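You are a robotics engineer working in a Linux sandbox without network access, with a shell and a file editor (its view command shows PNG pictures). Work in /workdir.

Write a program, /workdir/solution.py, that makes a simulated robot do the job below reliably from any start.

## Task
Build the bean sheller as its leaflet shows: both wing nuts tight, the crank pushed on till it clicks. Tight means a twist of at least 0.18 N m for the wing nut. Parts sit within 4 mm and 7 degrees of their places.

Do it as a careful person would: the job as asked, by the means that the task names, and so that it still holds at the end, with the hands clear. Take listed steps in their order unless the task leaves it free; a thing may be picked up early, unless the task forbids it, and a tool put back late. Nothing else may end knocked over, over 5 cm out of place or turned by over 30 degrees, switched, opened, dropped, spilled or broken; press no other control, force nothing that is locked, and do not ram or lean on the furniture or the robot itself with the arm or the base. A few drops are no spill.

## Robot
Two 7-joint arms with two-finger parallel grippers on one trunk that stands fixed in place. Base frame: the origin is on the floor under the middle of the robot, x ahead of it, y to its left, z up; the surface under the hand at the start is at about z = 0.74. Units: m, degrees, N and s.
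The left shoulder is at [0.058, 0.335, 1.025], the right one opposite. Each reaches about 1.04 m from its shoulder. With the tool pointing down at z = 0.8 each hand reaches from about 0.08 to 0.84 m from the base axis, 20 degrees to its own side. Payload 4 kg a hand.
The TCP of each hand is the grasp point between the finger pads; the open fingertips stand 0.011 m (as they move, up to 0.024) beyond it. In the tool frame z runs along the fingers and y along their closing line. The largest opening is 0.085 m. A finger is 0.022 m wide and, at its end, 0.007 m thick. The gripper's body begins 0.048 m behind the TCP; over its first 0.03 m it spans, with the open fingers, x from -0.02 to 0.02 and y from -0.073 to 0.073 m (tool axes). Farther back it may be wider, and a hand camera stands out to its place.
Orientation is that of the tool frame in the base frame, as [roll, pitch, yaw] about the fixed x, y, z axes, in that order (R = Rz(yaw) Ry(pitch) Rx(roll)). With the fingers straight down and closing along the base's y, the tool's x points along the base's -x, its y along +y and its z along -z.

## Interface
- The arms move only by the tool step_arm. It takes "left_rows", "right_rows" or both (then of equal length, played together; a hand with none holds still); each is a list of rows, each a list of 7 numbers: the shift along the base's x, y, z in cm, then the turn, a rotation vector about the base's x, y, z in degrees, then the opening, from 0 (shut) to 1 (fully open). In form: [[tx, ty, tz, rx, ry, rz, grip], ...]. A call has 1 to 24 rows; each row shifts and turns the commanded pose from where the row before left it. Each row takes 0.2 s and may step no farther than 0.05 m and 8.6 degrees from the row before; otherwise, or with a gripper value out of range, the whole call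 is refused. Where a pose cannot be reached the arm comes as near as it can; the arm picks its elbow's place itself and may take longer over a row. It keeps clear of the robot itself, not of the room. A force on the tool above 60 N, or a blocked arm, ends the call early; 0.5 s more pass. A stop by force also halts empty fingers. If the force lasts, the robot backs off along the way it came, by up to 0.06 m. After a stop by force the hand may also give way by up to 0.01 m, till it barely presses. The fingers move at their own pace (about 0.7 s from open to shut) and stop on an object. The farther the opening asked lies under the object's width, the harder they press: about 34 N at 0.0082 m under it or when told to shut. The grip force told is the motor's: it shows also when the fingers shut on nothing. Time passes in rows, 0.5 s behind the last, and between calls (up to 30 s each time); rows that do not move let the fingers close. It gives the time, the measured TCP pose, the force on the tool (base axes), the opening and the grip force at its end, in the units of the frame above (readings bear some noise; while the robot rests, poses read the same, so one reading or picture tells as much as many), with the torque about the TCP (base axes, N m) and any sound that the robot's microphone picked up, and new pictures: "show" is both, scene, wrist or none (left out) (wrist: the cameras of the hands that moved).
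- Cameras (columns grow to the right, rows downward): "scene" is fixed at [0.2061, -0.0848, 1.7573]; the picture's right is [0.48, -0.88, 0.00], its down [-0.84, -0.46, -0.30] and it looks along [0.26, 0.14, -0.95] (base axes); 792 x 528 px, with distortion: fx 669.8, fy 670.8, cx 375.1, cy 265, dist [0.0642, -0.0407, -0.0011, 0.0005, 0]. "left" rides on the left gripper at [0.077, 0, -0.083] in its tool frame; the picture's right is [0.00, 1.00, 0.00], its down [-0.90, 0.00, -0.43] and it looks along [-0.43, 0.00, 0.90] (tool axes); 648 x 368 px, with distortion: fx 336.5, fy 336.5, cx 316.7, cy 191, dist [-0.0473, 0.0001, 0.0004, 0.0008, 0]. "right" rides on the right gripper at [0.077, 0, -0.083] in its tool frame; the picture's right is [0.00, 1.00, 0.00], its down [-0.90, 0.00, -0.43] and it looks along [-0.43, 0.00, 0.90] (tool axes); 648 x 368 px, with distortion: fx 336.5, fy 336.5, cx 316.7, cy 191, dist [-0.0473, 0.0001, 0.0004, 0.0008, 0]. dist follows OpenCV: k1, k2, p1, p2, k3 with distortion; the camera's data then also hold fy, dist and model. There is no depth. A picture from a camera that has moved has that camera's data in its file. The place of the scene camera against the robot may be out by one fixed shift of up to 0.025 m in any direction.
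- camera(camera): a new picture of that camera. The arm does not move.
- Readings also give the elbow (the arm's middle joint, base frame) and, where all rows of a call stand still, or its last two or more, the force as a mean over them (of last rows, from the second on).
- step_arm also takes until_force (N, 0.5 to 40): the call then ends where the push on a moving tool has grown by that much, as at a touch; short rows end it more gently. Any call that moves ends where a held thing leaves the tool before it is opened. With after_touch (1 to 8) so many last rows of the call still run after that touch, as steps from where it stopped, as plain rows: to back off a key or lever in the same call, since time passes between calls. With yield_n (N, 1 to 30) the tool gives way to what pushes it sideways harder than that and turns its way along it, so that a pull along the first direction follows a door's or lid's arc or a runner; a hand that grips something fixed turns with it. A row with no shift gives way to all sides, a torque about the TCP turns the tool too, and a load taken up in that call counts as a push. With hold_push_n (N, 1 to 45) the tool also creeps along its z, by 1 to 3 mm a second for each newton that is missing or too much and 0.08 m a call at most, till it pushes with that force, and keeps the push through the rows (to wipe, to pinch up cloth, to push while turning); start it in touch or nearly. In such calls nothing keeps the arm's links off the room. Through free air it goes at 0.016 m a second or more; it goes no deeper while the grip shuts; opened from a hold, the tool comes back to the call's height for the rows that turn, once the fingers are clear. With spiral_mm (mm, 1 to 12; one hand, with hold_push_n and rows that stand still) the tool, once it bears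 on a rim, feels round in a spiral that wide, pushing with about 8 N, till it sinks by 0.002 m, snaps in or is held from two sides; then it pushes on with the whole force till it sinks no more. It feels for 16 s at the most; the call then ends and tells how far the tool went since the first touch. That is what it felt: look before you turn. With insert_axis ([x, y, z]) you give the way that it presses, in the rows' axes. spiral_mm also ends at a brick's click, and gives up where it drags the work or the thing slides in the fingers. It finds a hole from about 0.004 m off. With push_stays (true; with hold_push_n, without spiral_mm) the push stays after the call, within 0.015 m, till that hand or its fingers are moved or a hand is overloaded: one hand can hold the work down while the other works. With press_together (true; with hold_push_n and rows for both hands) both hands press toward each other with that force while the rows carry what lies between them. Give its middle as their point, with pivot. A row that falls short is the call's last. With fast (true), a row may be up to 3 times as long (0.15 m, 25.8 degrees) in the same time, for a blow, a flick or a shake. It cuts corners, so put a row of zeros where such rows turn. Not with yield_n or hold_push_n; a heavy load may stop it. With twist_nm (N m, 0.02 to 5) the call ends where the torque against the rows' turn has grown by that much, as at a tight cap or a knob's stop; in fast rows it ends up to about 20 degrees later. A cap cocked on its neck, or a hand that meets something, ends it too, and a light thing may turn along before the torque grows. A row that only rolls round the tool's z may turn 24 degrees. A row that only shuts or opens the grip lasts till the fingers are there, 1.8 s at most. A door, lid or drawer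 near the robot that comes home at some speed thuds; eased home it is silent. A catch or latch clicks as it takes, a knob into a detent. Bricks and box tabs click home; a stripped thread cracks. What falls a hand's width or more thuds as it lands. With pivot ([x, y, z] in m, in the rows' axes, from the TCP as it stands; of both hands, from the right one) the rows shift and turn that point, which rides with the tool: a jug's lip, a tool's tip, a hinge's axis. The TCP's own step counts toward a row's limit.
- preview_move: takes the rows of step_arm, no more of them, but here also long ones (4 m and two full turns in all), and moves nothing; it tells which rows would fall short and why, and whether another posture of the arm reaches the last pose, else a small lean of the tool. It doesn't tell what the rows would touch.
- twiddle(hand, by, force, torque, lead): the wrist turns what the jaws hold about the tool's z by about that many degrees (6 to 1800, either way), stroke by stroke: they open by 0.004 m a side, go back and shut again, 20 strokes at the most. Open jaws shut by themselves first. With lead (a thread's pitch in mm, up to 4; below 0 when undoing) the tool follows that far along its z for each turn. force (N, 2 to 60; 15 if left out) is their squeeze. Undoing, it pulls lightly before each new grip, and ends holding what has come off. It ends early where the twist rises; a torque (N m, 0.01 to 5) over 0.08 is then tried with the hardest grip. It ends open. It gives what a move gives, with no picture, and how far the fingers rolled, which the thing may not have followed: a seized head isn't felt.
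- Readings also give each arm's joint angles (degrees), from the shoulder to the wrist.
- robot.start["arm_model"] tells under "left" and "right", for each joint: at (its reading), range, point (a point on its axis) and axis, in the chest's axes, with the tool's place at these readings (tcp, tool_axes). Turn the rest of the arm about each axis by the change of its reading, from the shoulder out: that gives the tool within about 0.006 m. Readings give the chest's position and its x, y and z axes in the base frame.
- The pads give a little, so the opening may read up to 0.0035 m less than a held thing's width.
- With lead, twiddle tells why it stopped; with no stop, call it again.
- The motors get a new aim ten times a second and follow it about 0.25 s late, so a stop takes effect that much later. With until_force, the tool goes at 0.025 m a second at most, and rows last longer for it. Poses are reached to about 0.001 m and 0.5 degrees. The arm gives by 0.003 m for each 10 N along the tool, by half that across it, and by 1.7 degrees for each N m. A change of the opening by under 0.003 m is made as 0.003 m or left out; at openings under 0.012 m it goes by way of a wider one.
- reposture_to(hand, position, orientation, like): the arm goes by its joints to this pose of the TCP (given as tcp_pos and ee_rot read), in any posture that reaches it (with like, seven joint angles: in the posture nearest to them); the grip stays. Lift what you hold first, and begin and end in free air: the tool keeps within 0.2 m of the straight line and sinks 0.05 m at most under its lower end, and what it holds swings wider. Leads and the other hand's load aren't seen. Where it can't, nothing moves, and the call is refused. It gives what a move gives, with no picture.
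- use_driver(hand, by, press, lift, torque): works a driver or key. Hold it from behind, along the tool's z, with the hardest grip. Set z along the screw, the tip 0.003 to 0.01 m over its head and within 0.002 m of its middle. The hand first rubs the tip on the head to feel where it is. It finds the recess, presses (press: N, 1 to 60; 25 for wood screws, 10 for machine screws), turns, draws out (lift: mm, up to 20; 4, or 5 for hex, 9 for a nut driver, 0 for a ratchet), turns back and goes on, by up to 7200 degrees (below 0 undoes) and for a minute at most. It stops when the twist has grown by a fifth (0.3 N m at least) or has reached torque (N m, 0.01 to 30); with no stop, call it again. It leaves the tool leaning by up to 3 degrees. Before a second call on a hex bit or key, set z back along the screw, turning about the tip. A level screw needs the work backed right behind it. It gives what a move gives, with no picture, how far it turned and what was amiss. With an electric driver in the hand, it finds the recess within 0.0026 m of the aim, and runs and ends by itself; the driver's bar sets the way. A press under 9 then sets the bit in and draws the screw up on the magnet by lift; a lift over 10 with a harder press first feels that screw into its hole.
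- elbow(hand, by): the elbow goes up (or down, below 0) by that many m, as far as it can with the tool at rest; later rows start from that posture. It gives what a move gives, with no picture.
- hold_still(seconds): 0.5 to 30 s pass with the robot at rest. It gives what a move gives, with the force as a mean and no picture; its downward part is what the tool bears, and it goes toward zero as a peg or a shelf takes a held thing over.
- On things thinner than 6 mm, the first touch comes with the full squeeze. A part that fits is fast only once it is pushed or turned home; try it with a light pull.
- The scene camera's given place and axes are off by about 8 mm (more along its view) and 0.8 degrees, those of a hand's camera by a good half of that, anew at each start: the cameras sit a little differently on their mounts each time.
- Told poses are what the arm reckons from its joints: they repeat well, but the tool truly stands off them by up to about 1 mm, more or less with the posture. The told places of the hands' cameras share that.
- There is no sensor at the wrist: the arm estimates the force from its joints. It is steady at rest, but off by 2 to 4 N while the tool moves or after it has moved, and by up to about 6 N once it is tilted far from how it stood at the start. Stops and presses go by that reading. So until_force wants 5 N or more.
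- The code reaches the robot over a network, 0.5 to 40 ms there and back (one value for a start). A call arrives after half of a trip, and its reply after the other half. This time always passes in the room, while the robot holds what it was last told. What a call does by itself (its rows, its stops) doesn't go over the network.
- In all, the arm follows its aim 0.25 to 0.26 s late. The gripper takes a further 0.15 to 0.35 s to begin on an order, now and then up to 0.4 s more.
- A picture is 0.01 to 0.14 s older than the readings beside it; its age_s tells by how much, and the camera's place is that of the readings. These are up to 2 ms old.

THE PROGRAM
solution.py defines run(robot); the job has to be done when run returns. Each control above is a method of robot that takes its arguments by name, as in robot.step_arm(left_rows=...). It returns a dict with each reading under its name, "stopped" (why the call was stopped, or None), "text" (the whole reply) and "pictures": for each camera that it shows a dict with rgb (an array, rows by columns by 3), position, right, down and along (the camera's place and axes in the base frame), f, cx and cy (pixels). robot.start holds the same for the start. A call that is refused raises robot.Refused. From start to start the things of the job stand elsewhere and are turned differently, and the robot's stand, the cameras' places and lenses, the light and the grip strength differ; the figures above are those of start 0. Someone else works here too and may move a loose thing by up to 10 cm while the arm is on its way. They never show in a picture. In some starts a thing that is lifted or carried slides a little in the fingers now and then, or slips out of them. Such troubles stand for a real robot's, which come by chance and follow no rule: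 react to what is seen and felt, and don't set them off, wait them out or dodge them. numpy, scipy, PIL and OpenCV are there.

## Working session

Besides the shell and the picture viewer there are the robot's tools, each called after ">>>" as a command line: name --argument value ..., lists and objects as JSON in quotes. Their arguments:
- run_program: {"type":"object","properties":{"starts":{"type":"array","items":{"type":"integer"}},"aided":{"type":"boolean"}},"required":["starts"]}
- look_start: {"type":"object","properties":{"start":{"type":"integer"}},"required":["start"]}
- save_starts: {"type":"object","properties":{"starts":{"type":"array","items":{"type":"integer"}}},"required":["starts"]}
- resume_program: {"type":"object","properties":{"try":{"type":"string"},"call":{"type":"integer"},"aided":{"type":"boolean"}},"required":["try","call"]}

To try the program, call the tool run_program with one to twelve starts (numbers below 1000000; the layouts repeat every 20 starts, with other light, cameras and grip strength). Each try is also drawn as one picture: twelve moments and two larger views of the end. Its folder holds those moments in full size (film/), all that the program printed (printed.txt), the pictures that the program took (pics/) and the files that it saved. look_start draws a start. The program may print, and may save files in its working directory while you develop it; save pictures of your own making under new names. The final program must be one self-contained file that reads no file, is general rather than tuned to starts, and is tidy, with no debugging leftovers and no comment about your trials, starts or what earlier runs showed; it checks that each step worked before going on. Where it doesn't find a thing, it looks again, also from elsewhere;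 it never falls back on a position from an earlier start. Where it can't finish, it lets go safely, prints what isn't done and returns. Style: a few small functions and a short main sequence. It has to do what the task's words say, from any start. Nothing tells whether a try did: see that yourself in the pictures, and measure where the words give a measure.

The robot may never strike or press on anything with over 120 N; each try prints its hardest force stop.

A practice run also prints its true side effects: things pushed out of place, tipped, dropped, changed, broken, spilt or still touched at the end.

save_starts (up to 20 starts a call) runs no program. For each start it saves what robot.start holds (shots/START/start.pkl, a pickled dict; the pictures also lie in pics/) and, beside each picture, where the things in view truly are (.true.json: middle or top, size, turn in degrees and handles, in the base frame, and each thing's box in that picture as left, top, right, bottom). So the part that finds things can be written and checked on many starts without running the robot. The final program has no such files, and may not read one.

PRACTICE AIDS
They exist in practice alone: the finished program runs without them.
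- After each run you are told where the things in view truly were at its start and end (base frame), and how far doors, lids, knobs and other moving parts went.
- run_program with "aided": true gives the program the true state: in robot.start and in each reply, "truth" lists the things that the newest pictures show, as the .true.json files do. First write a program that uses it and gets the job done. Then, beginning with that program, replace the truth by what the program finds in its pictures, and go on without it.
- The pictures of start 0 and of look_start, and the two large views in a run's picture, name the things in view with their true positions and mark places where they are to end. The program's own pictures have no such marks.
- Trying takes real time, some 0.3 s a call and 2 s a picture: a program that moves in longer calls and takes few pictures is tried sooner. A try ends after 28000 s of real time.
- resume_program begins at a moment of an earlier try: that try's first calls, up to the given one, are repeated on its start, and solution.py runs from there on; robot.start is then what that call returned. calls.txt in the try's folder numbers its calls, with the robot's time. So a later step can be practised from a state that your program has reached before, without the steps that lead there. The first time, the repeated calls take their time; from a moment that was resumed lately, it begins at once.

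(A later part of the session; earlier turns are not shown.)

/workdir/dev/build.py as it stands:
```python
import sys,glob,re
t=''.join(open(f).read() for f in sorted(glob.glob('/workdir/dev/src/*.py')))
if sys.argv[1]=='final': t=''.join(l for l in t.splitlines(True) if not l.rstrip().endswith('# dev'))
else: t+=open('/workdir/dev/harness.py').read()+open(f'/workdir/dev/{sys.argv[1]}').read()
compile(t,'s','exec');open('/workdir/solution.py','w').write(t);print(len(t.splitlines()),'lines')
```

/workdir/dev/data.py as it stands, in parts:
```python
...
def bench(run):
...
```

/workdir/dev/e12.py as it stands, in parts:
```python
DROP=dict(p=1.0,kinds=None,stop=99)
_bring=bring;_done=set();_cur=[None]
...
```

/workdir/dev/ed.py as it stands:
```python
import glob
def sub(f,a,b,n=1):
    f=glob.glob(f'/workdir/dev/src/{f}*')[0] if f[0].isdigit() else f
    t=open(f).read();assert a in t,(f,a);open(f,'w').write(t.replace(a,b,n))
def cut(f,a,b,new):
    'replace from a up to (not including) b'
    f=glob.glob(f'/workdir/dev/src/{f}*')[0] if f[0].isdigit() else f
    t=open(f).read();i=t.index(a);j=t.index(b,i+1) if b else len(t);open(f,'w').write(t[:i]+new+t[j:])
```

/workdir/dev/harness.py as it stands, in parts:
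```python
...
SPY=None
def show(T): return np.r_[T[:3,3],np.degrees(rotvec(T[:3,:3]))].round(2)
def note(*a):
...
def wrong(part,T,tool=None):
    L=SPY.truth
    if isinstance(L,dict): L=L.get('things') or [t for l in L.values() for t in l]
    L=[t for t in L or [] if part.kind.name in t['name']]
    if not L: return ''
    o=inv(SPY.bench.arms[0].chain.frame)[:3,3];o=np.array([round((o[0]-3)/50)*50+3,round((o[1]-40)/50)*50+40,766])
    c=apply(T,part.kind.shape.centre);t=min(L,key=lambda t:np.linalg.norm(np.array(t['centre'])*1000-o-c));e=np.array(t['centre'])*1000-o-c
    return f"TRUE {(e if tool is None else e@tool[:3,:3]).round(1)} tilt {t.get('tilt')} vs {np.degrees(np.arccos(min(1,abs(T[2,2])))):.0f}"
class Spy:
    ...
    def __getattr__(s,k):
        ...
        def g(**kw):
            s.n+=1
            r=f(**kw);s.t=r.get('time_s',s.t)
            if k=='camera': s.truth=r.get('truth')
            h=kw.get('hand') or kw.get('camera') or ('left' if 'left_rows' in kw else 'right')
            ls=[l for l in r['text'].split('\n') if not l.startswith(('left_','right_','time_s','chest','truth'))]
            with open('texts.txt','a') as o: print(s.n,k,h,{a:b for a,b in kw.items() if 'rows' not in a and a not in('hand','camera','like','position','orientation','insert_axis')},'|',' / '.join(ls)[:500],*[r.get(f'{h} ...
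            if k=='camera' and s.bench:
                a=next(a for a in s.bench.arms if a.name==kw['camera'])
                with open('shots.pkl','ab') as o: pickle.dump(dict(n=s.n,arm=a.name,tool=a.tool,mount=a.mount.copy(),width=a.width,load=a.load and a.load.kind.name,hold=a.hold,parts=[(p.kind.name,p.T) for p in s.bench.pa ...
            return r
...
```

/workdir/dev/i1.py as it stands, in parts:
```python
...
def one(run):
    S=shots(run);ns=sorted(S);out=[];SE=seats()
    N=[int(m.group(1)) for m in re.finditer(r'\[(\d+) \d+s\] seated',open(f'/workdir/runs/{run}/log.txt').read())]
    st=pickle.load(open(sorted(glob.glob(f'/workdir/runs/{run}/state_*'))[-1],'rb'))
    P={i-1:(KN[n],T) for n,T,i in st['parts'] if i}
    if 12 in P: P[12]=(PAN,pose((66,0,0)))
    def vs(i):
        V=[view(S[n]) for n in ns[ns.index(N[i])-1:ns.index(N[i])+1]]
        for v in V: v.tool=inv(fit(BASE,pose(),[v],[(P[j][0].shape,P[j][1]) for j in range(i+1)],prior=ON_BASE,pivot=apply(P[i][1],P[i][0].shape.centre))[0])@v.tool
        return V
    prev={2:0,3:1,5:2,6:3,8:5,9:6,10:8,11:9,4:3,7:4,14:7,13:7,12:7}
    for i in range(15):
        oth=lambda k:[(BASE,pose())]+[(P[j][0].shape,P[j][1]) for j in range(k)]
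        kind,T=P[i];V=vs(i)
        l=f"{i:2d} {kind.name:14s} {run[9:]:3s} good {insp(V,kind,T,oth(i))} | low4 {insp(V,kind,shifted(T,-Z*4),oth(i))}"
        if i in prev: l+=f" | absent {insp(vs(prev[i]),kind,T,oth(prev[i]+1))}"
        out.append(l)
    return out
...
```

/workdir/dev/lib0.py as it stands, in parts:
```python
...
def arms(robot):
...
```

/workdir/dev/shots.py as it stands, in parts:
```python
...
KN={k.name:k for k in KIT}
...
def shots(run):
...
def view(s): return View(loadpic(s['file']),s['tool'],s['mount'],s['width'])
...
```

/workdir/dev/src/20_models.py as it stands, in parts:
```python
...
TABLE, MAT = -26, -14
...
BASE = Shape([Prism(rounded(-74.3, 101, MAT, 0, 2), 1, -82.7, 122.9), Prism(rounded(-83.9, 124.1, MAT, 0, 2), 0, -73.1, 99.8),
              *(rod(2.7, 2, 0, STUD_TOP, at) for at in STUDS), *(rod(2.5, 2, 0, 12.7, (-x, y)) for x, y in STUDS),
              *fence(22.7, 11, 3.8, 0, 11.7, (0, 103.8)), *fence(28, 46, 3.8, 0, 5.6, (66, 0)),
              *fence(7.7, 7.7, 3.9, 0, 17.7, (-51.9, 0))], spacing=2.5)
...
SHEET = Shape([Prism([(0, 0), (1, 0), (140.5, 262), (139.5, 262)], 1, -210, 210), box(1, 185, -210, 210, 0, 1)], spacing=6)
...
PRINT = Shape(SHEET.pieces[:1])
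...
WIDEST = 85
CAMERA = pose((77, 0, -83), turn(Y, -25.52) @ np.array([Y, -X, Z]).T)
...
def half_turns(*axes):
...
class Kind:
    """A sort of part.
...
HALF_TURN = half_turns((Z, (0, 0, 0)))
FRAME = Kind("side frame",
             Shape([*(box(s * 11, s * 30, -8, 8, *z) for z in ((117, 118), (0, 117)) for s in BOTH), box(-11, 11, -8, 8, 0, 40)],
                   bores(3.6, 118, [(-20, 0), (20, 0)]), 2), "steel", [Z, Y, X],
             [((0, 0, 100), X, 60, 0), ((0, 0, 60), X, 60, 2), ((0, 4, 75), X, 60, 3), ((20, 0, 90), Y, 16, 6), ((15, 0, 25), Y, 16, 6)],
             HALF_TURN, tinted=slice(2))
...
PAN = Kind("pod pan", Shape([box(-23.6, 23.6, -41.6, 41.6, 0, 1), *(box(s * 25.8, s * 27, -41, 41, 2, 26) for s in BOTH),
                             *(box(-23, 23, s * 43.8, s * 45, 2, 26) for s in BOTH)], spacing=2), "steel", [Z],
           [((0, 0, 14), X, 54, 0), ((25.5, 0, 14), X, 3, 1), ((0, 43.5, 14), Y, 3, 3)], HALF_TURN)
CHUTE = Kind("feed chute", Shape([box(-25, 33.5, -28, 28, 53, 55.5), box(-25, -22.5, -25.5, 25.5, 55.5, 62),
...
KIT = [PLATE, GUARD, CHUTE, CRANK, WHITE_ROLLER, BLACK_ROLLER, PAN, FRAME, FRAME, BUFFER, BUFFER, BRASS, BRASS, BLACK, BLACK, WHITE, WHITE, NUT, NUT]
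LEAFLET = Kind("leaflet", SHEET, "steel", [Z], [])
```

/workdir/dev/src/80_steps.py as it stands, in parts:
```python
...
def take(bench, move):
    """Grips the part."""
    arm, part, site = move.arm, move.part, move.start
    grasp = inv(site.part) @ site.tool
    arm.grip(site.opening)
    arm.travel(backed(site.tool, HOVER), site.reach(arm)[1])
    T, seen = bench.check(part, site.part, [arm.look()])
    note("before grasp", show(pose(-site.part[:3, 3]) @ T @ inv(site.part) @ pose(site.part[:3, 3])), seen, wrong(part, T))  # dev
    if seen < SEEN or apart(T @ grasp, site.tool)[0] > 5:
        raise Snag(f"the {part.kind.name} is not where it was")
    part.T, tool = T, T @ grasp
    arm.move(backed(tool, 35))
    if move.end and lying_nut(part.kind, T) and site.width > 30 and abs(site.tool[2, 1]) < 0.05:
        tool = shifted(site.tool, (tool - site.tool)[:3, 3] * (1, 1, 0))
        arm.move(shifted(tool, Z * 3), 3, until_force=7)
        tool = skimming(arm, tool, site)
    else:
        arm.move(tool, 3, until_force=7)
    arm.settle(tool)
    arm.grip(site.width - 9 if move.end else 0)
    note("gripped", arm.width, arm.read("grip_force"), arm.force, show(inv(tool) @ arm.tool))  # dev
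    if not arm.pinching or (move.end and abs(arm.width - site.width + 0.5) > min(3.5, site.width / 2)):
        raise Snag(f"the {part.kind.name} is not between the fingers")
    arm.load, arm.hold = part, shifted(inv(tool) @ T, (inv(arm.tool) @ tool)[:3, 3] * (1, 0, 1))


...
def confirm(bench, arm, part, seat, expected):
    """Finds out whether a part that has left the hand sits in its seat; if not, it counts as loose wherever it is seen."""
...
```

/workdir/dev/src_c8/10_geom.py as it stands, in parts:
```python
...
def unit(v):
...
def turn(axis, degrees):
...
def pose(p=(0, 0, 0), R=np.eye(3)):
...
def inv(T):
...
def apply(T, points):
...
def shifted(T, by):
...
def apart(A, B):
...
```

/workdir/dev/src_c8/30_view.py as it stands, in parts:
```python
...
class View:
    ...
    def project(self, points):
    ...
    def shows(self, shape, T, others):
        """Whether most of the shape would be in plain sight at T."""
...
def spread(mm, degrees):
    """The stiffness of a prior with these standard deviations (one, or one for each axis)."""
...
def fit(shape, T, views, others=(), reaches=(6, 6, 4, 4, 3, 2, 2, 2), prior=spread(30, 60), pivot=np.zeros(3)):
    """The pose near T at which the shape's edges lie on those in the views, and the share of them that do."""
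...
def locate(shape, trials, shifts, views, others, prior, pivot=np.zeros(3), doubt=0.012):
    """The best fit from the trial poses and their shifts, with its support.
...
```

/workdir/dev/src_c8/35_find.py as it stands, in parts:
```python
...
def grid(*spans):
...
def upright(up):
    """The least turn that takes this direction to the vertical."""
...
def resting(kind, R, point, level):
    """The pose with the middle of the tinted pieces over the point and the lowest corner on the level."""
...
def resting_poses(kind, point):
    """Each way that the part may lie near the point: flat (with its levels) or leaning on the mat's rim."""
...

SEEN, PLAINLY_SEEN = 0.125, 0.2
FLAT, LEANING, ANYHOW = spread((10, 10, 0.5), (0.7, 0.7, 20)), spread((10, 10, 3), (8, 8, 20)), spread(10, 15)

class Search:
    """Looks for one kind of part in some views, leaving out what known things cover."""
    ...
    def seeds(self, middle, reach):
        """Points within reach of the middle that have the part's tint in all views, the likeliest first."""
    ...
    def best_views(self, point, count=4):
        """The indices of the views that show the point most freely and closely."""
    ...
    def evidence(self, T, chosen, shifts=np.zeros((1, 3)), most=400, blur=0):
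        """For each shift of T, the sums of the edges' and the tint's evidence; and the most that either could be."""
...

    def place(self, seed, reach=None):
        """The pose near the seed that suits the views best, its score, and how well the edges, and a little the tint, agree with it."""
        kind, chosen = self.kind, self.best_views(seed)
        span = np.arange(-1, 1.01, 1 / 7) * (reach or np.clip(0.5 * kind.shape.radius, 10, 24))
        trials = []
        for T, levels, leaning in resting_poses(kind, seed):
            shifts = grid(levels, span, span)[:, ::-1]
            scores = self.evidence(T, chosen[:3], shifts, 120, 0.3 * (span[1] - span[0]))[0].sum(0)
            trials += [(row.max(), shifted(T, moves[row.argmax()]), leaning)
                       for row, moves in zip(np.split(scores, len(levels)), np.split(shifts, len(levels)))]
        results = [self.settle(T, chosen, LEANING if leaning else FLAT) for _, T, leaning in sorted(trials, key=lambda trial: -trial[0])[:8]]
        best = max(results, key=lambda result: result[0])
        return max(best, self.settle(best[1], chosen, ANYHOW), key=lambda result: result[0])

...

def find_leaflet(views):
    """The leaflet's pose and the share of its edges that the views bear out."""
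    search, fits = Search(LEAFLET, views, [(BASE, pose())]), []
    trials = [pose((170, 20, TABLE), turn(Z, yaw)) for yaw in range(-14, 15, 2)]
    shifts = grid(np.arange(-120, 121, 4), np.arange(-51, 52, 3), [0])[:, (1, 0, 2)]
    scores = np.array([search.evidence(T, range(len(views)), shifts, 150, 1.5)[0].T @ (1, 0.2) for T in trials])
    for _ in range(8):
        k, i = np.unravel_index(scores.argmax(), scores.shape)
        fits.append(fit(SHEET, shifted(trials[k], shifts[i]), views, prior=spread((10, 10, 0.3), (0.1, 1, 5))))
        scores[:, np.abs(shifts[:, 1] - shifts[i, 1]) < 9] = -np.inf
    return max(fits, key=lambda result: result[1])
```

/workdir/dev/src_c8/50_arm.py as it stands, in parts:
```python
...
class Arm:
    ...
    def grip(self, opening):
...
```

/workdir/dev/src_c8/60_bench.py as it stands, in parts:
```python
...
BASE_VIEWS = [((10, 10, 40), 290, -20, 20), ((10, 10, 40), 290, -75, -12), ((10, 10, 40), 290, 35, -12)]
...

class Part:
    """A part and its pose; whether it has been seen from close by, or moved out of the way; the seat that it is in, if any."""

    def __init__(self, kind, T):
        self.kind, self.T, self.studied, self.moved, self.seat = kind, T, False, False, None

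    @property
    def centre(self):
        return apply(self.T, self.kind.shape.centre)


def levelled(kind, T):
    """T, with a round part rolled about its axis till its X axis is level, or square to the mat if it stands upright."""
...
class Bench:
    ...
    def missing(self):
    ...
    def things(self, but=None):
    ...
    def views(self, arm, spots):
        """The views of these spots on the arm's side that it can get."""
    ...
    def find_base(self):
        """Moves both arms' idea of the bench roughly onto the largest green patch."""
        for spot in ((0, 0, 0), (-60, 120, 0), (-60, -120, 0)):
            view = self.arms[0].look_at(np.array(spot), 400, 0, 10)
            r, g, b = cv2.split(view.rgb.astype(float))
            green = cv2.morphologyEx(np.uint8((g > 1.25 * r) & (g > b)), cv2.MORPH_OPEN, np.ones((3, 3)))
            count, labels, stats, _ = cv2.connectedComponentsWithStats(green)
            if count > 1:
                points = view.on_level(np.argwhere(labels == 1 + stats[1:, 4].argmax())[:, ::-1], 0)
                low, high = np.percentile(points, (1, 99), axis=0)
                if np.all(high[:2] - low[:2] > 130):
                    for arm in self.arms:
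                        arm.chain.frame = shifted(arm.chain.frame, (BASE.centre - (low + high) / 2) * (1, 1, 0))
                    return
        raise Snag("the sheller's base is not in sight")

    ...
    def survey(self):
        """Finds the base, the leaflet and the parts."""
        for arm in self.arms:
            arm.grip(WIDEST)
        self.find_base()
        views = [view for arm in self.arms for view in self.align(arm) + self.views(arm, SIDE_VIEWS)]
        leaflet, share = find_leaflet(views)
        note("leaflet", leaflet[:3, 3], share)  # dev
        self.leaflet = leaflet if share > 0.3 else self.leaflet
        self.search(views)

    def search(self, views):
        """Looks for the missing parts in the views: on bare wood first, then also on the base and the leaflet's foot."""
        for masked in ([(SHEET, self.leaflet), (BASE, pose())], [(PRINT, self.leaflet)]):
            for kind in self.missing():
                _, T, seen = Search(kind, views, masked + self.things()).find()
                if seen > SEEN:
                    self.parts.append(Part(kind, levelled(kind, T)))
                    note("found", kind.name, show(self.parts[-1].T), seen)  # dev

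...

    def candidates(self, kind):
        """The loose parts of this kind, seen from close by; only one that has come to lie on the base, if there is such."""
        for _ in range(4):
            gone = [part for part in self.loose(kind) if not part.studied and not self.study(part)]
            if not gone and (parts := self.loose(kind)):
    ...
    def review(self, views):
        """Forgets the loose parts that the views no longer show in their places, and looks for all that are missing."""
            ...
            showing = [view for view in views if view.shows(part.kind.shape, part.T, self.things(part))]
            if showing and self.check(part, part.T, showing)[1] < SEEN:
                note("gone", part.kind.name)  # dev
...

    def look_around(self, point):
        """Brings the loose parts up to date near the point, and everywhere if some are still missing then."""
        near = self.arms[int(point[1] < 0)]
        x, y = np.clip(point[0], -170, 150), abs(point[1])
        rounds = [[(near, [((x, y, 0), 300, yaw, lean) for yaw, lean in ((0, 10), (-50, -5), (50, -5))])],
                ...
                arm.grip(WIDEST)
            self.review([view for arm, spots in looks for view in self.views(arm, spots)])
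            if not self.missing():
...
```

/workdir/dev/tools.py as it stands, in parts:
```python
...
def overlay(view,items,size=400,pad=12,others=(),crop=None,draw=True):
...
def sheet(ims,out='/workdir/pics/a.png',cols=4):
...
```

```bash
cd /workdir/dev; python3 - <<'E'
from ed import *
sub('20','''"steel", [Z, Y, X],
             [((0, 0, 100)''','''"steel", [Z],
             [((0, 0, 100)''')
sub('20','''LEAFLET = Kind(''','''LOOKS = {kind: [kind] for kind in KIT} | {FRAME: [FRAME, Kind("fallen frame", FRAME.shape, "steel", [Y, X], [], HALF_TURN)]}
LEAFLET = Kind(''')
E
cat > u1.py <<'E'
from shots import *
import sys
def sphere(n):
    k=np.arange(n)+.5;z=1-2*k/n;a=np.pi*(1+5**.5)*k
    return np.c_[np.sqrt(1-z*z)*np.cos(a),np.sqrt(1-z*z)*np.sin(a),z]
def any_ups(kind,n=120):
    ups=[]
    for up in sphere(n):
        if all((A[:3,:3]@up)@v<0.975 for v in ups for A in kind.alike): ups.append(up)
    return ups
def scan(self,poses,shifts,chosen,blur,top):
    trials=[]
    for T in poses:
        sc=self.evidence(T,chosen[:3],shifts,120,blur)[0].sum(0);trials.append((sc.max(),shifted(T,shifts[sc.argmax()])))
    return [T for _,T in sorted(trials,key=lambda t:-t[0])[:top]]
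def settle(self,T,chosen,reaches):
    T=fit(self.kind.shape,T,[self.views[k] for k in chosen],self.known,reaches,ANYHOW,self.kind.shape.centre)[0]
    sums,full=self.evidence(T,chosen);return sums.sum()*.95,T,sums[:,0]/full@(1,.05)
def glob_(self,seed):
    kind,chosen=self.kind,self.best_views(seed);span=np.arange(-1,1.01,1/4)*np.clip(.35*kind.shape.radius,10,24)
    P=[resting(kind,turn(Z,yaw)@upright(up),seed,0) for up in any_ups(kind) for yaw in range(0,360,15)]
    shifts=grid(span,span,[TABLE,MAT,-2,10])
    return sorted([settle(self,T,chosen,(10,8,6,4,3,2,2)) for T in scan(self,P,shifts,chosen,.5*(span[1]-span[0]),16)],key=lambda r:-r[0])
def local(self,T):
    kind=self.kind;c=apply(T,kind.shape.centre);chosen=self.best_views(apply(T,kind.patch.centre));span=np.arange(-12,13,3.)
    flips=[pose(kind.shape.centre)@pose(R=turn(a,d))@pose(-kind.shape.centre) for a,d in ((X,0),(X,180))]
    P=[pose(c,cv2.Rodrigues(np.radians(v))[0])@pose(-c)@T@F for F in flips for v in grid(*[np.arange(-16,17,8.)]*2,(-8,0,8))]
    return sorted([settle(self,T,chosen,(6,4,3,3,2,2)) for T in scan(self,P,grid(span,span,np.arange(-8,25,4)),chosen,1.5,10)],key=lambda r:-r[0])
CASES=[('026_start62',[132,134,136]),('026_start62',[138,140]),('026_start62',[243,245]),('026_start62',[268,270]),('026_start67',[70,72,74]),('026_start67',[159,161,163,165,167,169,171]),('026_start64',[163,165,167]),('026_start64',[169,171]),('026_start64',[70,72,74])]
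def desc(r): return f'{r[0]:.0f} {r[2]:.2f} c {apply(r[1],FRAME.shape.centre).round()} tilt {np.degrees(np.arccos(r[1][2,2])):.0f} z {r[1][:2,2].round(1)}'
def one(i):
    run,ns=CASES[i];S=shots(run);ss=[S[max(k for k in S if k<=n)] for n in ns];V=[view(s) for s in ss];out=[f'{run} {[s["n"] for s in ss]}'];best=(0,)
    known=[(KN[n].shape,T) for n,T in ss[-1]['parts'] if n!='side frame' or abs(T[0,3])+abs(T[2,3])<.1]
    for form in LOOKS[FRAME]:
        s=Search(form,V,known)
        for seed in itertools.islice(s.seeds((0,150),(200,200)),2):
            t0=time.time();r=s.place(seed);t1=time.time();l=local(s,r[1])[0];l=max(l,local(s,l[1])[0],key=lambda r:r[0]);t2=time.time();g=glob_(s,seed)[0];gl=local(s,g[1])[0];t3=time.time()
            out+=[f'  {form.name} seed {seed.round()} place {desc(r)} {t1-t0:.1f}s',f'        local {desc(l)} {t2-t1:.1f}s',f'        glob  {desc(g)} -> {desc(gl)} {t3-t2:.1f}s']
            best=max([best,r,l,g,gl],key=lambda r:r[0])
    return '\n'.join(out),[overlay(v,[(FRAME.shape,best[1])],300,25) for v in V[:2]]
if __name__=='__main__':
    from multiprocessing import Pool
    cv2.setNumThreads(1);ims=[]
    with Pool(2) as p:
        for t,im in p.imap(one,range(len(CASES))): print(t,flush=True);ims+=im
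    sheet(ims,cols=6)
E
OMP_NUM_THREADS=1 timeout 575 python3 u1.py
```

```text
026_start62 [132, 134, 136]
  side frame seed [119.  15.  95.] place 147 0.04 c [132.  30.  45.] tilt 1 z [ 0. -0.] 0.6s
        local 261 0.11 c [133.  28.  50.] tilt 24 z [-0.4  0. ] 1.2s
        glob  279 0.09 c [143.  41.  32.] tilt 24 z [-0.4 -0.1] -> 359 0.12 c [143.  53.  26.] tilt 25 z [-0.4  0.1] 5.4s
  side frame seed [-36. 100.  95.] place 122 0.03 c [-15. 103.  45.] tilt 1 z [-0.  0.] 0.4s
        local 171 0.04 c [  6. 115.  57.] tilt 18 z [-0.3 -0.1] 1.7s
        glob  1139 0.45 c [  1. 136.  13.] tilt 84 z [-0.9 -0.5] -> 1148 0.45 c [  1. 136.  14.] tilt 83 z [-0.9 -0.5] 5.1s
  fallen frame seed [ 18. 143.  -3.] place 1479 0.15 c [  1. 137.  -5.] tilt 90 z [-0.9 -0.4] 0.7s
        local 2549 0.46 c [  1. 136.  14.] tilt 83 z [-0.9 -0.5] 1.8s
        glob  2540 0.46 c [  1. 135.  13.] tilt 84 z [-0.9 -0.5] -> 2544 0.46 c [  1. 136.  13.] tilt 82 z [-0.9 -0.5] 5.5s
  fallen frame seed [173. 183.  -1.] place 1375 0.16 c [180. 171. -18.] tilt 90 z [-0.1  1. ] 1.0s
        local 1304 0.16 c [180. 171. -18.] tilt 89 z [-0.1  1. ] 1.8s
        glob  1439 0.14 c [187. 200.  39.] tilt 143 z [-0.6 -0.1] -> 1458 0.13 c [188. 201.  43.] tilt 148 z [-0.5 -0. ] 5.6s
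026_start62 [138, 140]
  side frame seed [-83.  95.  95.] place 164 0.05 c [-63.  91.  46.] tilt 1 z [ 0. -0.] 0.4s
        local 283 0.10 c [-76.  80.  48.] tilt 18 z [-0.2 -0.3] 1.2s
        glob  291 0.17 c [-71.  57.  21.] tilt 76 z [-0.  1.] -> 294 0.15 c [-71.  55.  18.] tilt 68 z [-0.1  0.9] 3.7s
  side frame seed [60. 54. 94.] place 96 0.06 c [59. 43. 59.] tilt 1 z [-0.  0.] 0.3s
        local 123 0.05 c [59. 52. 75.] tilt 33 z [-0.5 -0.2] 0.6s
        glob  192 0.10 c [116.  10.  33.] tilt 50 z [-0.7  0.4] -> 229 0.12 c [124.   4.  24.] tilt 50 z [-0.7  0.4] 3.5s
  fallen frame seed [ 15. 133.  -5.] place 675 0.06 c [ 10. 133.  -5.] tilt 90 z [-0.8 -0.6] 0.5s
        local 1406 0.39 c [  2. 136.  12.] tilt 84 z [-0.9 -0.5] 1.2s
        glob  1407 0.39 c [  1. 136.  12.] tilt 84 z [-0.9 -0.5] -> 1407 0.39 c [  2. 136.  12.] tilt 84 z [-0.9 -0.5] 3.8s
  fallen frame seed [175. 174.   4.] place 916 0.12 c [162. 170.   5.] tilt 89 z [ 0.1 -1. ] 0.7s
        local 918 0.13 c [175. 173.  -6.] tilt 97 z [ 0.2 -1. ] 1.2s
        glob  1052 0.19 c [186. 199.  21.] tilt 45 z [0.7 0. ] -> 1097 0.16 c [189. 199.  18.] tilt 131 z [-0.8 -0. ] 3.6s
026_start62 [243, 245]
  side frame seed [-61. 102.  95.] place 335 0.09 c [-71. 106.  59.] tilt 0 z [ 0. -0.] 0.3s
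        local 322 0.09 c [-71. 106.  52.] tilt 0 z [ 0. -0.] 1.2s
        glob  812 0.36 c [ -9. 132.  13.] tilt 87 z [-1.  -0.3] -> 944 0.42 c [ -9. 132.  13.] tilt 85 z [-1.  -0.3] 3.5s
  side frame seed [ 52. 154.  95.] place 93 0.04 c [ 73. 137.  45.] tilt 1 z [-0.  0.] 0.3s
        local 160 0.07 c [ 83. 128.  53.] tilt 18 z [-0.3 -0. ] 1.1s
        glob  642 0.36 c [ -9. 132.  13.] tilt 95 z [1.  0.3] -> 939 0.42 c [ -9. 132.  13.] tilt 85 z [-1.  -0.3] 3.5s
  fallen frame seed [ 18. 120.  -6.] place 887 0.14 c [  8. 121.  -6.] tilt 90 z [0.9 0.3] 0.6s
        local 1773 0.44 c [ -9. 132.  13.] tilt 85 z [-1.  -0.3] 1.2s
        glob  1761 0.43 c [ -9. 132.  13.] tilt 85 z [-1.  -0.3] -> 1770 0.44 c [ -9. 132.  13.] tilt 85 z [-1.  -0.3] 3.7s
  fallen frame seed [172. -15.   0.] place 586 0.06 c [188. -35.   5.] tilt 90 z [-0.3 -1. ] 0.7s
        local 657 0.10 c [195. -46.  -9.] tilt 69 z [-0.3 -0.9] 1.2s
        glob  591 0.07 c [189. -40.  -3.] tilt 79 z [-0.3 -0.9] -> 692 0.14 c [196. -47. -10.] tilt 72 z [-0.3 -0.9] 3.5s
026_start62 [268, 270]
  side frame seed [-11.  55.  95.] place 75 0.06 c [-32.  45.  59.] tilt 0 z [ 0. -0.] 0.2s
        local 75 0.07 c [-46.  46.  68.] tilt 0 z [-0.  0.] 0.6s
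        glob  153 0.15 c [43.  4. 30.] tilt 58 z [-0.6  0.6] -> 158 0.16 c [44.  2. 30.] tilt 58 z [-0.6  0.6] 1.8s
  side frame seed [ 2. 69. 92.] place 47 0.03 c [-19.  59.  45.] tilt 1 z [-0. -0.] 0.1s
        local 99 0.06 c [-7. 59. 29.] tilt 5 z [ 0.  -0.1] 0.9s
        glob  146 0.16 c [69. 28. 36.] tilt 60 z [-0.8  0.3] -> 153 0.18 c [81. 20. 28.] tilt 60 z [-0.8  0.4] 1.7s
  fallen frame seed [161.   9.  -1.] place 313 0.09 c [178. -17.   4.] tilt 90 z [ 0.1 -1. ] 0.6s
        local 250 0.13 c [201. -19. -11.] tilt 100 z [ 0.3 -0.9] 0.5s
        glob  311 0.09 c [195.  -7.  -9.] tilt 99 z [ 0.3 -0.9] -> 326 0.11 c [210. -10. -18.] tilt 99 z [ 0.3 -0.9] 2.9s
  fallen frame seed [127.  22.  14.] place 196 0.15 c [113.  -3.   0.] tilt 95 z [0.1 1. ] 0.4s
        local 215 0.15 c [105. -15.   0.] tilt 91 z [0. 1.] 0.5s
        glob  257 0.24 c [151.  24.  52.] tilt 40 z [0.6 0.1] -> 268 0.28 c [163.  16.  45.] tilt 36 z [0.6 0. ] 1.7s
026_start67 [70, 72, 74]
  side frame seed [ 61. 185.  96.] place 768 0.18 c [ 73. 171.  44.] tilt 2 z [-0. -0.] 0.5s
        local 1129 0.32 c [ 70. 181.  45.] tilt 10 z [-0.  -0.2] 1.7s
        glob  1128 0.32 c [ 70. 181.  45.] tilt 10 z [ 0.  -0.2] -> 1128 0.32 c [ 70. 181.  45.] tilt 10 z [ 0.  -0.2] 5.4s
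  side frame seed [ 71. 188.  96.] place 747 0.18 c [ 72. 171.  44.] tilt 2 z [-0. -0.] 0.5s
        local 1131 0.32 c [ 70. 181.  45.] tilt 10 z [-0.  -0.2] 1.8s
        glob  1128 0.32 c [ 70. 181.  45.] tilt 10 z [ 0.  -0.2] -> 1128 0.32 c [ 70. 181.  45.] tilt 10 z [ 0.  -0.2] 5.5s
  fallen frame seed [180. 194.  -0.] place 1318 0.14 c [198. 186. -19.] tilt 91 z [-0. -1.] 0.8s
        local 1369 0.16 c [196. 186. -14.] tilt 96 z [-0. -1.] 1.9s
        glob  1338 0.04 c [202. 178.  32.] tilt 140 z [-0.4  0.5] -> 1329 0.03 c [199. 177.  32.] tilt 134 z [-0.4  0.6] 5.6s
  fallen frame seed [164.  43.  -2.] place 867 0.08 c [188.  43. -19.] tilt 91 z [-0. -1.] 1.0s
        local 1013 0.08 c [173.  59.  12.] tilt 76 z [-0.2 -0.9] 1.8s
        glob  1036 0.10 c [174.  51.  10.] tilt 65 z [-0.3 -0.9] -> 1086 0.09 c [168.  58.  20.] tilt 65 z [-0.3 -0.9] 5.3s
026_start67 [159, 161, 163, 165, 167, 169, 171]
  side frame seed [ 53. 197.  97.] place 87 0.02 c [ 72. 197.  46.] tilt 2 z [-0.  0.] 0.6s
        local 484 0.15 c [ 73. 213.  41.] tilt 15 z [-0.  -0.3] 1.9s
        glob  1109 0.30 c [ 71. 223.  45.] tilt 27 z [ 0.  -0.4] -> 1068 0.35 c [ 71. 224.  46.] tilt 27 z [ 0.  -0.5] 5.7s
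  side frame seed [ 93. 196.  97.] place 71 0.02 c [102. 193.  38.] tilt 8 z [ 0.1 -0. ] 0.7s
        local 297 0.08 c [125. 215.  50.] tilt 25 z [-0.2 -0.3] 2.1s
        glob  239 0.06 c [139. 176.  56.] tilt 21 z [-0.4 -0.1] -> 328 0.08 c [143. 170.  48.] tilt 24 z [-0.4 -0.2] 6.0s
  fallen frame seed [168.  88.  -3.] place 1351 0.09 c [192. 111. -17.] tilt 90 z [-0.1 -1. ] 1.2s
        local 1631 0.11 c [182. 120.   3.] tilt 91 z [-0.1 -1. ] 2.2s
        glob  1337 0.08 c [177. 112.   6.] tilt 86 z [-0.1 -1. ] -> 1650 0.11 c [184. 120.  -2.] tilt 87 z [-0.1 -1. ] 6.0s
  fallen frame seed [181. 182.  -0.] place 1510 0.12 c [197. 185. -17.] tilt 89 z [0.1 1. ] 0.8s
        local 1504 0.12 c [198. 188. -16.] tilt 100 z [ 0.1 -1. ] 2.1s
        glob  1672 0.06 c [196. 206.  33.] tilt 154 z [-0.4  0.1] -> 1814 0.12 c [202. 213.  27.] tilt 150 z [-0.5  0. ] 5.9s
026_start64 [163, 165, 167]
  side frame seed [ 72. 126.  94.] place 68 0.06 c [ 90. 146.  45.] tilt 0 z [0. 0.] 0.3s
        local 144 0.14 c [ 97. 145.  70.] tilt 25 z [-0.4  0.1] 0.6s
        glob  215 0.12 c [115. 117.  41.] tilt 48 z [-0.7  0. ] -> 209 0.12 c [115. 117.  42.] tilt 48 z [-0.7  0. ] 3.5s
  side frame seed [51. 22. 95.] place 99 0.06 c [46. 10. 59.] tilt 2 z [ 0. -0.] 0.4s
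        local 108 0.09 c [34.  7. 66.] tilt 11 z [-0.1 -0.2] 0.6s
        glob  205 0.09 c [ 54. -10.  27.] tilt 83 z [-0.2  1. ] -> 190 0.13 c [ 58. -16.  24.] tilt 87 z [-0.1  1. ] 4.9s
  fallen frame seed [-105.  120.   -4.] place 1941 0.35 c [-121.  104.   -2.] tilt 90 z [-0.7 -0.7] 0.7s
        local 2331 0.49 c [-121.  104.    3.] tilt 90 z [-0.7 -0.7] 1.8s
        glob  2329 0.49 c [-121.  104.    3.] tilt 90 z [-0.7 -0.7] -> 2329 0.49 c [-121.  104.    3.] tilt 90 z [-0.7 -0.7] 5.8s
  fallen frame seed [-140.   86.   -3.] place 2295 0.48 c [-121.  104.    2.] tilt 90 z [-0.7 -0.7] 0.7s
        local 2331 0.49 c [-121.  104.    3.] tilt 89 z [-0.7 -0.7] 2.0s
        glob  2329 0.49 c [-121.  104.    2.] tilt 90 z [-0.7 -0.7] -> 2331 0.49 c [-121.  104.    3.] tilt 90 z [-0.7 -0.7] 5.6s
026_start64 [169, 171]
  side frame seed [-189.  -27.   95.] place 32 0.03 c [-182.  -51.   45.] tilt 0 z [0. 0.] 0.2s
        local 88 0.09 c [-182.  -56.   74.] tilt 31 z [0.1 0.5] 0.7s
        glob  162 0.24 c [-224.  -10.   73.] tilt 25 z [0.2 0.4] -> 155 0.23 c [-223.  -16.   75.] tilt 25 z [0.2 0.4] 2.0s
  side frame seed [-185.  -15.  100.] place 20 0.02 c [-182.  -27.   42.] tilt 3 z [ 0. -0.] 0.2s
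        local 68 0.06 c [-180.  -39.   36.] tilt 12 z [ 0.1 -0.2] 0.6s
        glob  170 0.25 c [-222.   -3.   79.] tilt 23 z [0.2 0.3] -> 144 0.26 c [-221.  -10.   86.] tilt 13 z [0.2 0. ] 2.0s
  fallen frame seed [-102.  119.   -4.] place 1147 0.24 c [-120.  106.   -6.] tilt 90 z [-0.7 -0.7] 0.5s
        local 1781 0.47 c [-121.  104.    3.] tilt 90 z [-0.7 -0.7] 1.3s
        glob  1777 0.47 c [-121.  103.    3.] tilt 90 z [-0.7 -0.7] -> 1777 0.46 c [-121.  104.    3.] tilt 89 z [-0.7 -0.7] 3.9s
  fallen frame seed [164. 159.   2.] place 830 0.13 c [168. 150.   4.] tilt 90 z [ 0. -1.] 0.7s
        local 860 0.16 c [173. 151.   0.] tilt 90 z [ 0.1 -1. ] 1.2s
        glob  836 0.14 c [176. 150.  -0.] tilt 89 z [ 0. -1.] -> 861 0.17 c [175. 150.  -2.] tilt 89 z [ 0. -1.] 3.5s
026_start64 [70, 72, 74]
  side frame seed [ 54. 247.  95.] place 1531 0.42 c [ 70. 250.  46.] tilt 0 z [ 0. -0.] 0.5s
        local 1457 0.42 c [ 70. 250.  46.] tilt 0 z [ 0. -0.] 1.8s
        glob  1404 0.40 c [ 70. 250.  46.] tilt 1 z [-0. -0.] -> 1451 0.42 c [ 70. 250.  46.] tilt 0 z [ 0. -0.] 5.4s
  side frame seed [ 83. 249.  95.] place 1532 0.42 c [ 70. 250.  46.] tilt 0 z [ 0. -0.] 0.5s
        local 1457 0.42 c [ 70. 250.  46.] tilt 0 z [ 0. -0.] 1.7s
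        glob  822 0.21 c [ 71. 255.  46.] tilt 5 z [-0.  -0.1] -> 1451 0.42 c [ 70. 250.  46.] tilt 0 z [ 0. -0.] 5.3s
  fallen frame seed [ 66. 146.  -4.] place 2217 0.44 c [ 68. 122.   7.] tilt 78 z [ 0. -1.] 0.8s
        local 2210 0.46 c [ 67. 123.   9.] tilt 76 z [ 0. -1.] 1.8s
        glob  2244 0.45 c [ 68. 122.   8.] tilt 78 z [ 0. -1.] -> 2217 0.46 c [ 67. 123.   9.] tilt 76 z [ 0. -1.] 5.4s
  fallen frame seed [ 89. 267.  -1.] place 349 0.05 c [ 99. 254.  16.] tilt 90 z [1.  0.1] 1.0s
        local 318 0.05 c [ 97. 248.  19.] tilt 87 z [1. 0.] 1.7s
        glob  1539 0.38 c [ 70. 249.  46.] tilt 1 z [0. 0.] -> 1667 0.41 c [ 70. 250.  46.] tilt 0 z [ 0. -0.] 5.5s
```

```bash
cd /workdir/dev; python3 - <<'E'
from ed import *
sub('35','''SEEN, PLAINLY_SEEN = 0.125, 0.2
''','''@cache
def attitudes(kind):
    """Rotations spread evenly over all the ways that the part could be turned."""
    heights, angles, ups = np.linspace(-0.99, 0.99, 120), np.arange(120) * np.pi * (1 + 5 ** 0.5), []
    for up in np.c_[np.sqrt(1 - heights ** 2)[:, None] * np.c_[np.cos(angles), np.sin(angles)], heights]:
        if all(A[:3, :3] @ up @ other < 0.975 for other in ups for A in kind.alike):
            ups.append(up)
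    return [turn(Z, yaw) @ upright(up) for up in ups for yaw in range(0, 360, 15)]


Sighting = namedtuple("Sighting", "score T agreement")
NOTHING = Sighting(0, None, 0)


def likeliest(sightings):
    return max(sightings, key=lambda sighting: sighting.score, default=NOTHING)


SEEN, PLAINLY_SEEN, BEYOND_DOUBT = 0.125, 0.2, 0.27
WOBBLES = [cv2.Rodrigues(np.radians(by))[0] for by in grid(range(-16, 17, 8), range(-16, 17, 8), (-8, 0, 8))]
NEARBY = grid(range(-12, 13, 3), range(-12, 13, 3), range(-8, 25, 4))
''')
cut('35','''    def place(self, seed''','''

def find_leaflet''','''    def settle(self, T, chosen, prior, reaches=(6, 4, 3, 3, 2, 2)):
        """The part as fitted from T on, with its score and how well the edges, and a little the tint, agree with it."""
        T = fit(self.kind.shape, T, [self.views[k] for k in chosen], self.known, reaches, prior)[0]
        sums, full = self.evidence(T, chosen)
        return Sighting(sums.sum() * (1 if prior is FLAT else 0.95), T, sums[:, 0] / full @ (1, 0.05))

    def place(self, seed, reach=None):
        """The likeliest sighting of the part at rest near the seed."""
        kind, chosen = self.kind, self.best_views(seed)
        span = np.arange(-1, 1.01, 1 / 7) * (reach or np.clip(0.5 * kind.shape.radius, 10, 24))
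        trials = []
        for T, levels, leaning in resting_poses(kind, seed):
            shifts = grid(levels, span, span)[:, ::-1]
            scores = self.evidence(T, chosen[:3], shifts, 120, 0.3 * (span[1] - span[0]))[0].sum(0)
            trials += [(row.max(), shifted(T, moves[row.argmax()]), leaning)
                       for row, moves in zip(np.split(scores, len(levels)), np.split(shifts, len(levels)))]
        best = likeliest(self.settle(T, chosen, LEANING if leaning else FLAT) for _, T, leaning in sorted(trials, key=lambda trial: -trial[0])[:8])
        return likeliest([best, self.settle(best.T, chosen, ANYHOW)])

    def sift(self, poses, shifts, chosen, blur):
        """The likeliest sighting that comes of these poses and their shifts."""
        scores = np.array([self.evidence(T, chosen[:3], shifts, 120, blur)[0].sum(0) for T in poses])
        return likeliest(self.settle(shifted(poses[k], shifts[scores[k].argmax()]), chosen, ANYHOW, (4 + 2 * blur, 6, 4, 3, 3, 2, 2))
                         for k in np.argsort(-scores.max(1))[:14])

    def place_anyhow(self, seed):
        """Like place, for a part that has fallen on other things; nothing unless it is plain to see."""
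        kind, chosen = self.kind, self.best_views(seed)
        span = np.arange(-1, 1.01, 1 / 4) * np.clip(0.35 * kind.shape.radius, 10, 24)
        best = self.sift([resting(kind, R, seed, 0) for R in attitudes(kind)], grid(span, span, (TABLE, MAT, -2, 10)), chosen, span[-1] / 8)
        centre, ends = apply(best.T, kind.shape.centre), half_turns((X, kind.shape.centre))
        wobbles = [pose(centre, R) @ pose(-centre) @ best.T @ end for R in WOBBLES for end in ends]
        best = likeliest([best, self.sift(wobbles, NEARBY, chosen, 1.5)])
        whole = any(self.views[k].shows(kind.shape, best.T, []) for k in chosen)
        return best if whole and best.agreement > PLAINLY_SEEN else NOTHING

    def find(self, anyhow):
        """Like place, or if need be and allowed like place_anyhow, for anywhere on the table."""
        best, seeds = NOTHING, list(itertools.islice(self.seeds((30, 0), (280, 540)), 14))
        for method, count, enough in [(self.place, 14, PLAINLY_SEEN), (self.place_anyhow, 4 * anyhow, BEYOND_DOUBT)]:
            for seed in seeds[:count]:
                if best.agreement < enough and (sighting := method(seed)).agreement > SEEN:
                    best = likeliest([best, sighting])
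        return best
''')
cut('60','''    def search(self, views):''','''    def candidates(''','''    def search(self, views, anyhow):
        """Looks for the missing parts in the views: on bare wood first, then also on the base and the leaflet's foot."""
        for masked in ([(SHEET, self.leaflet), (BASE, pose())], [(PRINT, self.leaflet)]):
            for kind in self.missing():
                sightings = [Search(look, views, masked + self.things()).find(anyhow) for look in LOOKS[kind]]
                if (best := max(sightings, key=lambda sighting: sighting.agreement)).agreement > SEEN:
                    self.parts.append(Part(kind, levelled(kind, best.T)))
                    note("found", kind.name, show(self.parts[-1].T), best.agreement, wrong(self.parts[-1], best.T))  # dev

    def check(self, part, T, views):
        """The sighting of the part close to T."""
        search = Search(part.kind, views, self.things(part))
        chosen = search.best_views(apply(T, part.kind.patch.centre))
        return search.settle(T, chosen, FLAT) if chosen else NOTHING

    def study(self, part):
        """Makes sure, from close by, how the part lies; tells whether it is still there."""
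        (x, y, z), size = part.centre, part.kind.shape.radius
        spots = [((x, abs(y), z), 150 + 1.5 * size, yaw, -10) for yaw in (-50, 40)]
        if views := self.views(self.arms[int(y < 0)], spots):
            best = max((Search(look, views, self.things(part)).confirm(part.T) for look in LOOKS[part.kind]), key=lambda s: s.agreement)
            note("studied", part.kind.name, best.score, best.agreement, best.T is not None and show(best.T @ inv(part.T))[3:], wrong(part, best.T))  # dev
            if best.agreement < SEEN:
                return False
            part.T = levelled(part.kind, best.T)
        part.studied = True
        return True

''')
sub('35','''    def find(self, anyhow):''','''    def confirm(self, T):
        """The sighting of the part at T, unless it clearly lies otherwise there."""
        best, centre = self.settle(T, range(len(self.views)), FLAT), apply(T, self.kind.patch.centre)
        if self.best_views(centre):
            for rival, margin in ((self.place(centre, 8), 0.04), (self.place_anyhow(centre), 0.1)):
                best = rival if rival.score > best.score + margin * abs(best.score) else best
        return best

    def find(self, anyhow):''')
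sub('60','''        self.search(views)

    def search''','''        self.search(views, False)

    def search''')
sub('60','''self.check(part, part.T, showing)[1] < SEEN''','''self.check(part, part.T, showing).agreement < SEEN''')
sub('60','''        self.search(views)

    def look_around''','''        self.search(views, True)

    def look_around''')
sub('80','''    T, seen = bench.check(part, site.part, [arm.look()])
    note("before grasp", show(pose(-site.part[:3, 3]) @ T @ inv(site.part) @ pose(site.part[:3, 3])), seen, wrong(part, T))  # dev
    if seen < SEEN or''','''    _, T, agreement = bench.check(part, site.part, [arm.look()])
    note("before grasp", T is not None and show(pose(-site.part[:3, 3]) @ T @ inv(site.part) @ pose(site.part[:3, 3])), agreement, wrong(part, T))  # dev
    if agreement < SEEN or''')
sub('harness.py','''    L=SPY.truth
''','''    L=SPY.truth
    if T is None: return ''
''')
sub('harness.py','''parts=[(p.kind.name,p.T) for p in s.bench.parts if p is not a.load])''','''truth=s.truth,leaf=s.bench.leaflet,seated=[bool(p.seat) for p in s.bench.parts if p is not a.load],parts=[(p.kind.name,p.T) for p in s.bench.parts if p is not a.load])''')
E
cat > u2.py <<'E'
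"replay of the ordinary studies: does place_anyhow overrule?"
from shots import *
import sys,re
def one(run):
    S=shots(run);ns=sorted(S);out=[run];tt=[]
    for l in open(f'/workdir/runs/{run}/log.txt'):
        if not (m:=re.match(r'\[(\d+) .*studied ([a-z ]+) (-?[\d.]+) ',l)): continue
        n,name=int(m.group(1)),m.group(2);i=ns.index(n) if n in ns else None
        if i is None: continue
        ss=[S[ns[i-1]],S[n]] if n-ns[i-1]<4 else [S[n]];V=[view(s) for s in ss];kind=KN[name]
        P=ss[-1]['parts'];j=min((j for j,p in enumerate(P) if p[0]==name),key=lambda j:sum(np.linalg.norm(v.project(apply(P[j][1],kind.shape.centre))-v.project(apply(v.camera,(0,0,200))*0+apply(v.tool,CAMERA[:3,3]+200*unit(np.array([-.33,0,.94]))))) for v in V))
        T=P[j][1];known=[(KN[a].shape,B) for k,(a,B) in enumerate(P) if k!=j];t0=time.time()
        for look in LOOKS[kind]:
            s=Search(look,V,known);c=apply(T,look.patch.centre);a=s.settle(T,range(len(V)),FLAT);b=s.place(c,8);flat=b if b.score>1.04*a.score else a;g=s.place_anyhow(c)
            if g.T is None: d=(-1,-1)
            else: d=min(((np.linalg.norm(apply(g.T@A,kind.shape.centre)-apply(flat.T,kind.shape.centre)),apart(g.T@A,flat.T)[1]) for A in kind.alike),key=lambda d:d[1])
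            if g.score>1.05*flat.score or (look is kind and (d[0]>3 or d[0]<0)): out.append(f'  {n} {look.name} flat {flat.score:.0f} {flat.agreement:.2f} any {g.score:.0f} {g.agreement:.2f} off {d[0]:.1f}mm {d[1]:.0f}deg {"OVERRULES" if g.score>1.1*flat.score else ""}')
        tt.append(time.time()-t0)
    return '\n'.join(out)+f'\n  {len(tt)} studies {np.mean(tt):.1f}s'
if __name__=='__main__':
    from multiprocessing import Pool
    cv2.setNumThreads(1)
    with Pool(2) as p:
        for t in p.imap(one,sys.argv[1:]): print(t,flush=True)
E
OMP_NUM_THREADS=1 timeout 575 python3 u2.py 025_start41 025_start45 025_start49 025_start51 025_start52 025_start53
```

```text
025_start41
  363 black bearing flat 275 0.17 any 0 0.00 off -1.0mm -1deg 
  26 studies 4.5s
025_start45
  23 studies 4.3s
025_start49
  246 white bearing flat 218 0.14 any 0 0.00 off -1.0mm -1deg 
  706 wing nut flat 101 0.28 any 99 0.30 off 9.6mm 3deg 
  714 wing nut flat 140 0.32 any 132 0.33 off 12.8mm 8deg 
  972 wing nut flat 120 0.27 any 109 0.26 off 10.7mm 4deg 
  30 studies 3.9s
025_start51
  44 side frame flat 1115 0.36 any 0 0.00 off -1.0mm -1deg 
  669 wing nut flat 187 0.21 any 200 0.24 off 1.8mm 3deg 
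  1214 gear guard flat 1222 0.46 any 983 0.41 off 3.1mm 180deg 
  29 studies 4.5s
025_start52
  243 white bearing flat -283 -0.11 any 0 0.00 off -1.0mm -1deg OVERRULES
  17 studies 4.8s
025_start53
  664 wing nut flat 149 0.32 any 140 0.32 off 3.3mm 2deg 
  887 wing nut flat 180 0.36 any 175 0.40 off 3.4mm 14deg 
  919 wing nut flat 144 0.39 any 131 0.38 off 4.0mm 1deg 
  22 studies 4.0s
```

```bash
cd /workdir/dev; python3 - <<'E'
from ed import *
sub('60','''    def look_around(self, point):
        """Brings the loose parts up to date near the point, and everywhere if some are still missing then."""
        near = self.arms[int(point[1] < 0)]
''','''    def follow_base(self, views):
        """Keeps the bench's frame on the base, in case that has been pushed."""
        T, seen = locate(BASE, SLEWS, SKIDS, views, self.things(), spread((10, 10, 0.3), (0.05, 0.05, 3)), doubt=0.003)
        note("base", show(T), seen)  # dev
        if seen > 0.2 and np.linalg.norm(apply(T, BASE.corners) - BASE.corners, axis=1).max() > 2.5:
            self.leaflet = inv(T) @ self.leaflet
            for arm in self.arms:
                arm.chain.frame = inv(T) @ arm.chain.frame

    def look_around(self, point):
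        """Brings the base and the loose parts near the point up to date, and all others if some are still missing then."""
        near = self.arms[int(point[1] < 0)]
        for arm in self.arms:
            arm.grip(WIDEST)
        if views := self.views(near, BASE_VIEWS[:2]):
            self.follow_base(views)
''')
sub('60','''            for arm in self.arms:
                arm.grip(WIDEST)
            self.review(''','''            self.review(''')
sub('60','''

class Part:''','''SLEWS, SKIDS = [pose(R=turn(Z, a)) for a in (0, -2, 2, -4, 4)], grid(range(-20, 21, 2), range(-20, 21, 2), [0])


class Part:''')
E
cat > u3.py <<'E'
from shots import *
SLEWS, SKIDS = [pose(R=turn(Z, a)) for a in (0, -2, 2, -4, 4)], grid(range(-20, 21, 2), range(-20, 21, 2), [0])
for run,ns in (('026_start62',[132,134]),('026_start62',[216,218]),('026_start62',[237,239]),('026_start67',[159,161]),('026_start67',[176,178]),('024_start27',[1130,1132]),('025_start49',[1270,1272])):
    S=shots(run);ss=[S[max(k for k in S if k<=n)] for n in ns];V=[view(s) for s in ss];t0=time.time()
    T,seen=locate(BASE,SLEWS,SKIDS,V,[(KN[n].shape,T) for n,T in ss[-1]['parts']],spread((10,10,.3),(.05,.05,3)),doubt=.003)
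    print(run,[s['n'] for s in ss],show(T),round(seen,2),np.linalg.norm(apply(T, BASE.corners) - BASE.corners, axis=1).max().round(1),round(time.time()-t0,1))
E
python3 u3.py; sed -i "s/DROP=dict(p=1.0,kinds=None,stop=99)/DROP=dict(p=1.0,kinds=None,stop=99)/" e12.py; python3 build.py e12.py
```

```text
026_start62 [132, 134] [0.44 0.25 0.07 0.03 0.   0.08] 0.37 0.7 0.6
026_start62 [216, 218] [-3.37  0.68 -0.22  0.01 -0.    0.6 ] 0.36 5.0 0.5
026_start62 [237, 239] [-3.6   0.28 -0.42 -0.03  0.02  0.43] 0.37 4.7 0.5
026_start67 [159, 161] [-0.17  0.12  0.28  0.03  0.02  0.01] 0.44 0.4 0.5
026_start67 [176, 178] [ 0.1   0.04  0.21  0.    0.01 -0.15] 0.45 0.5 0.5
024_start27 [1130, 1132] [1.22 1.04 0.01 0.01 0.   0.01] 0.4 1.6 0.3
025_start49 [1270, 1272] [-0.5   0.33 -0.01 -0.    0.01  0.7 ] 0.36 2.5 0.3
2051 lines
```

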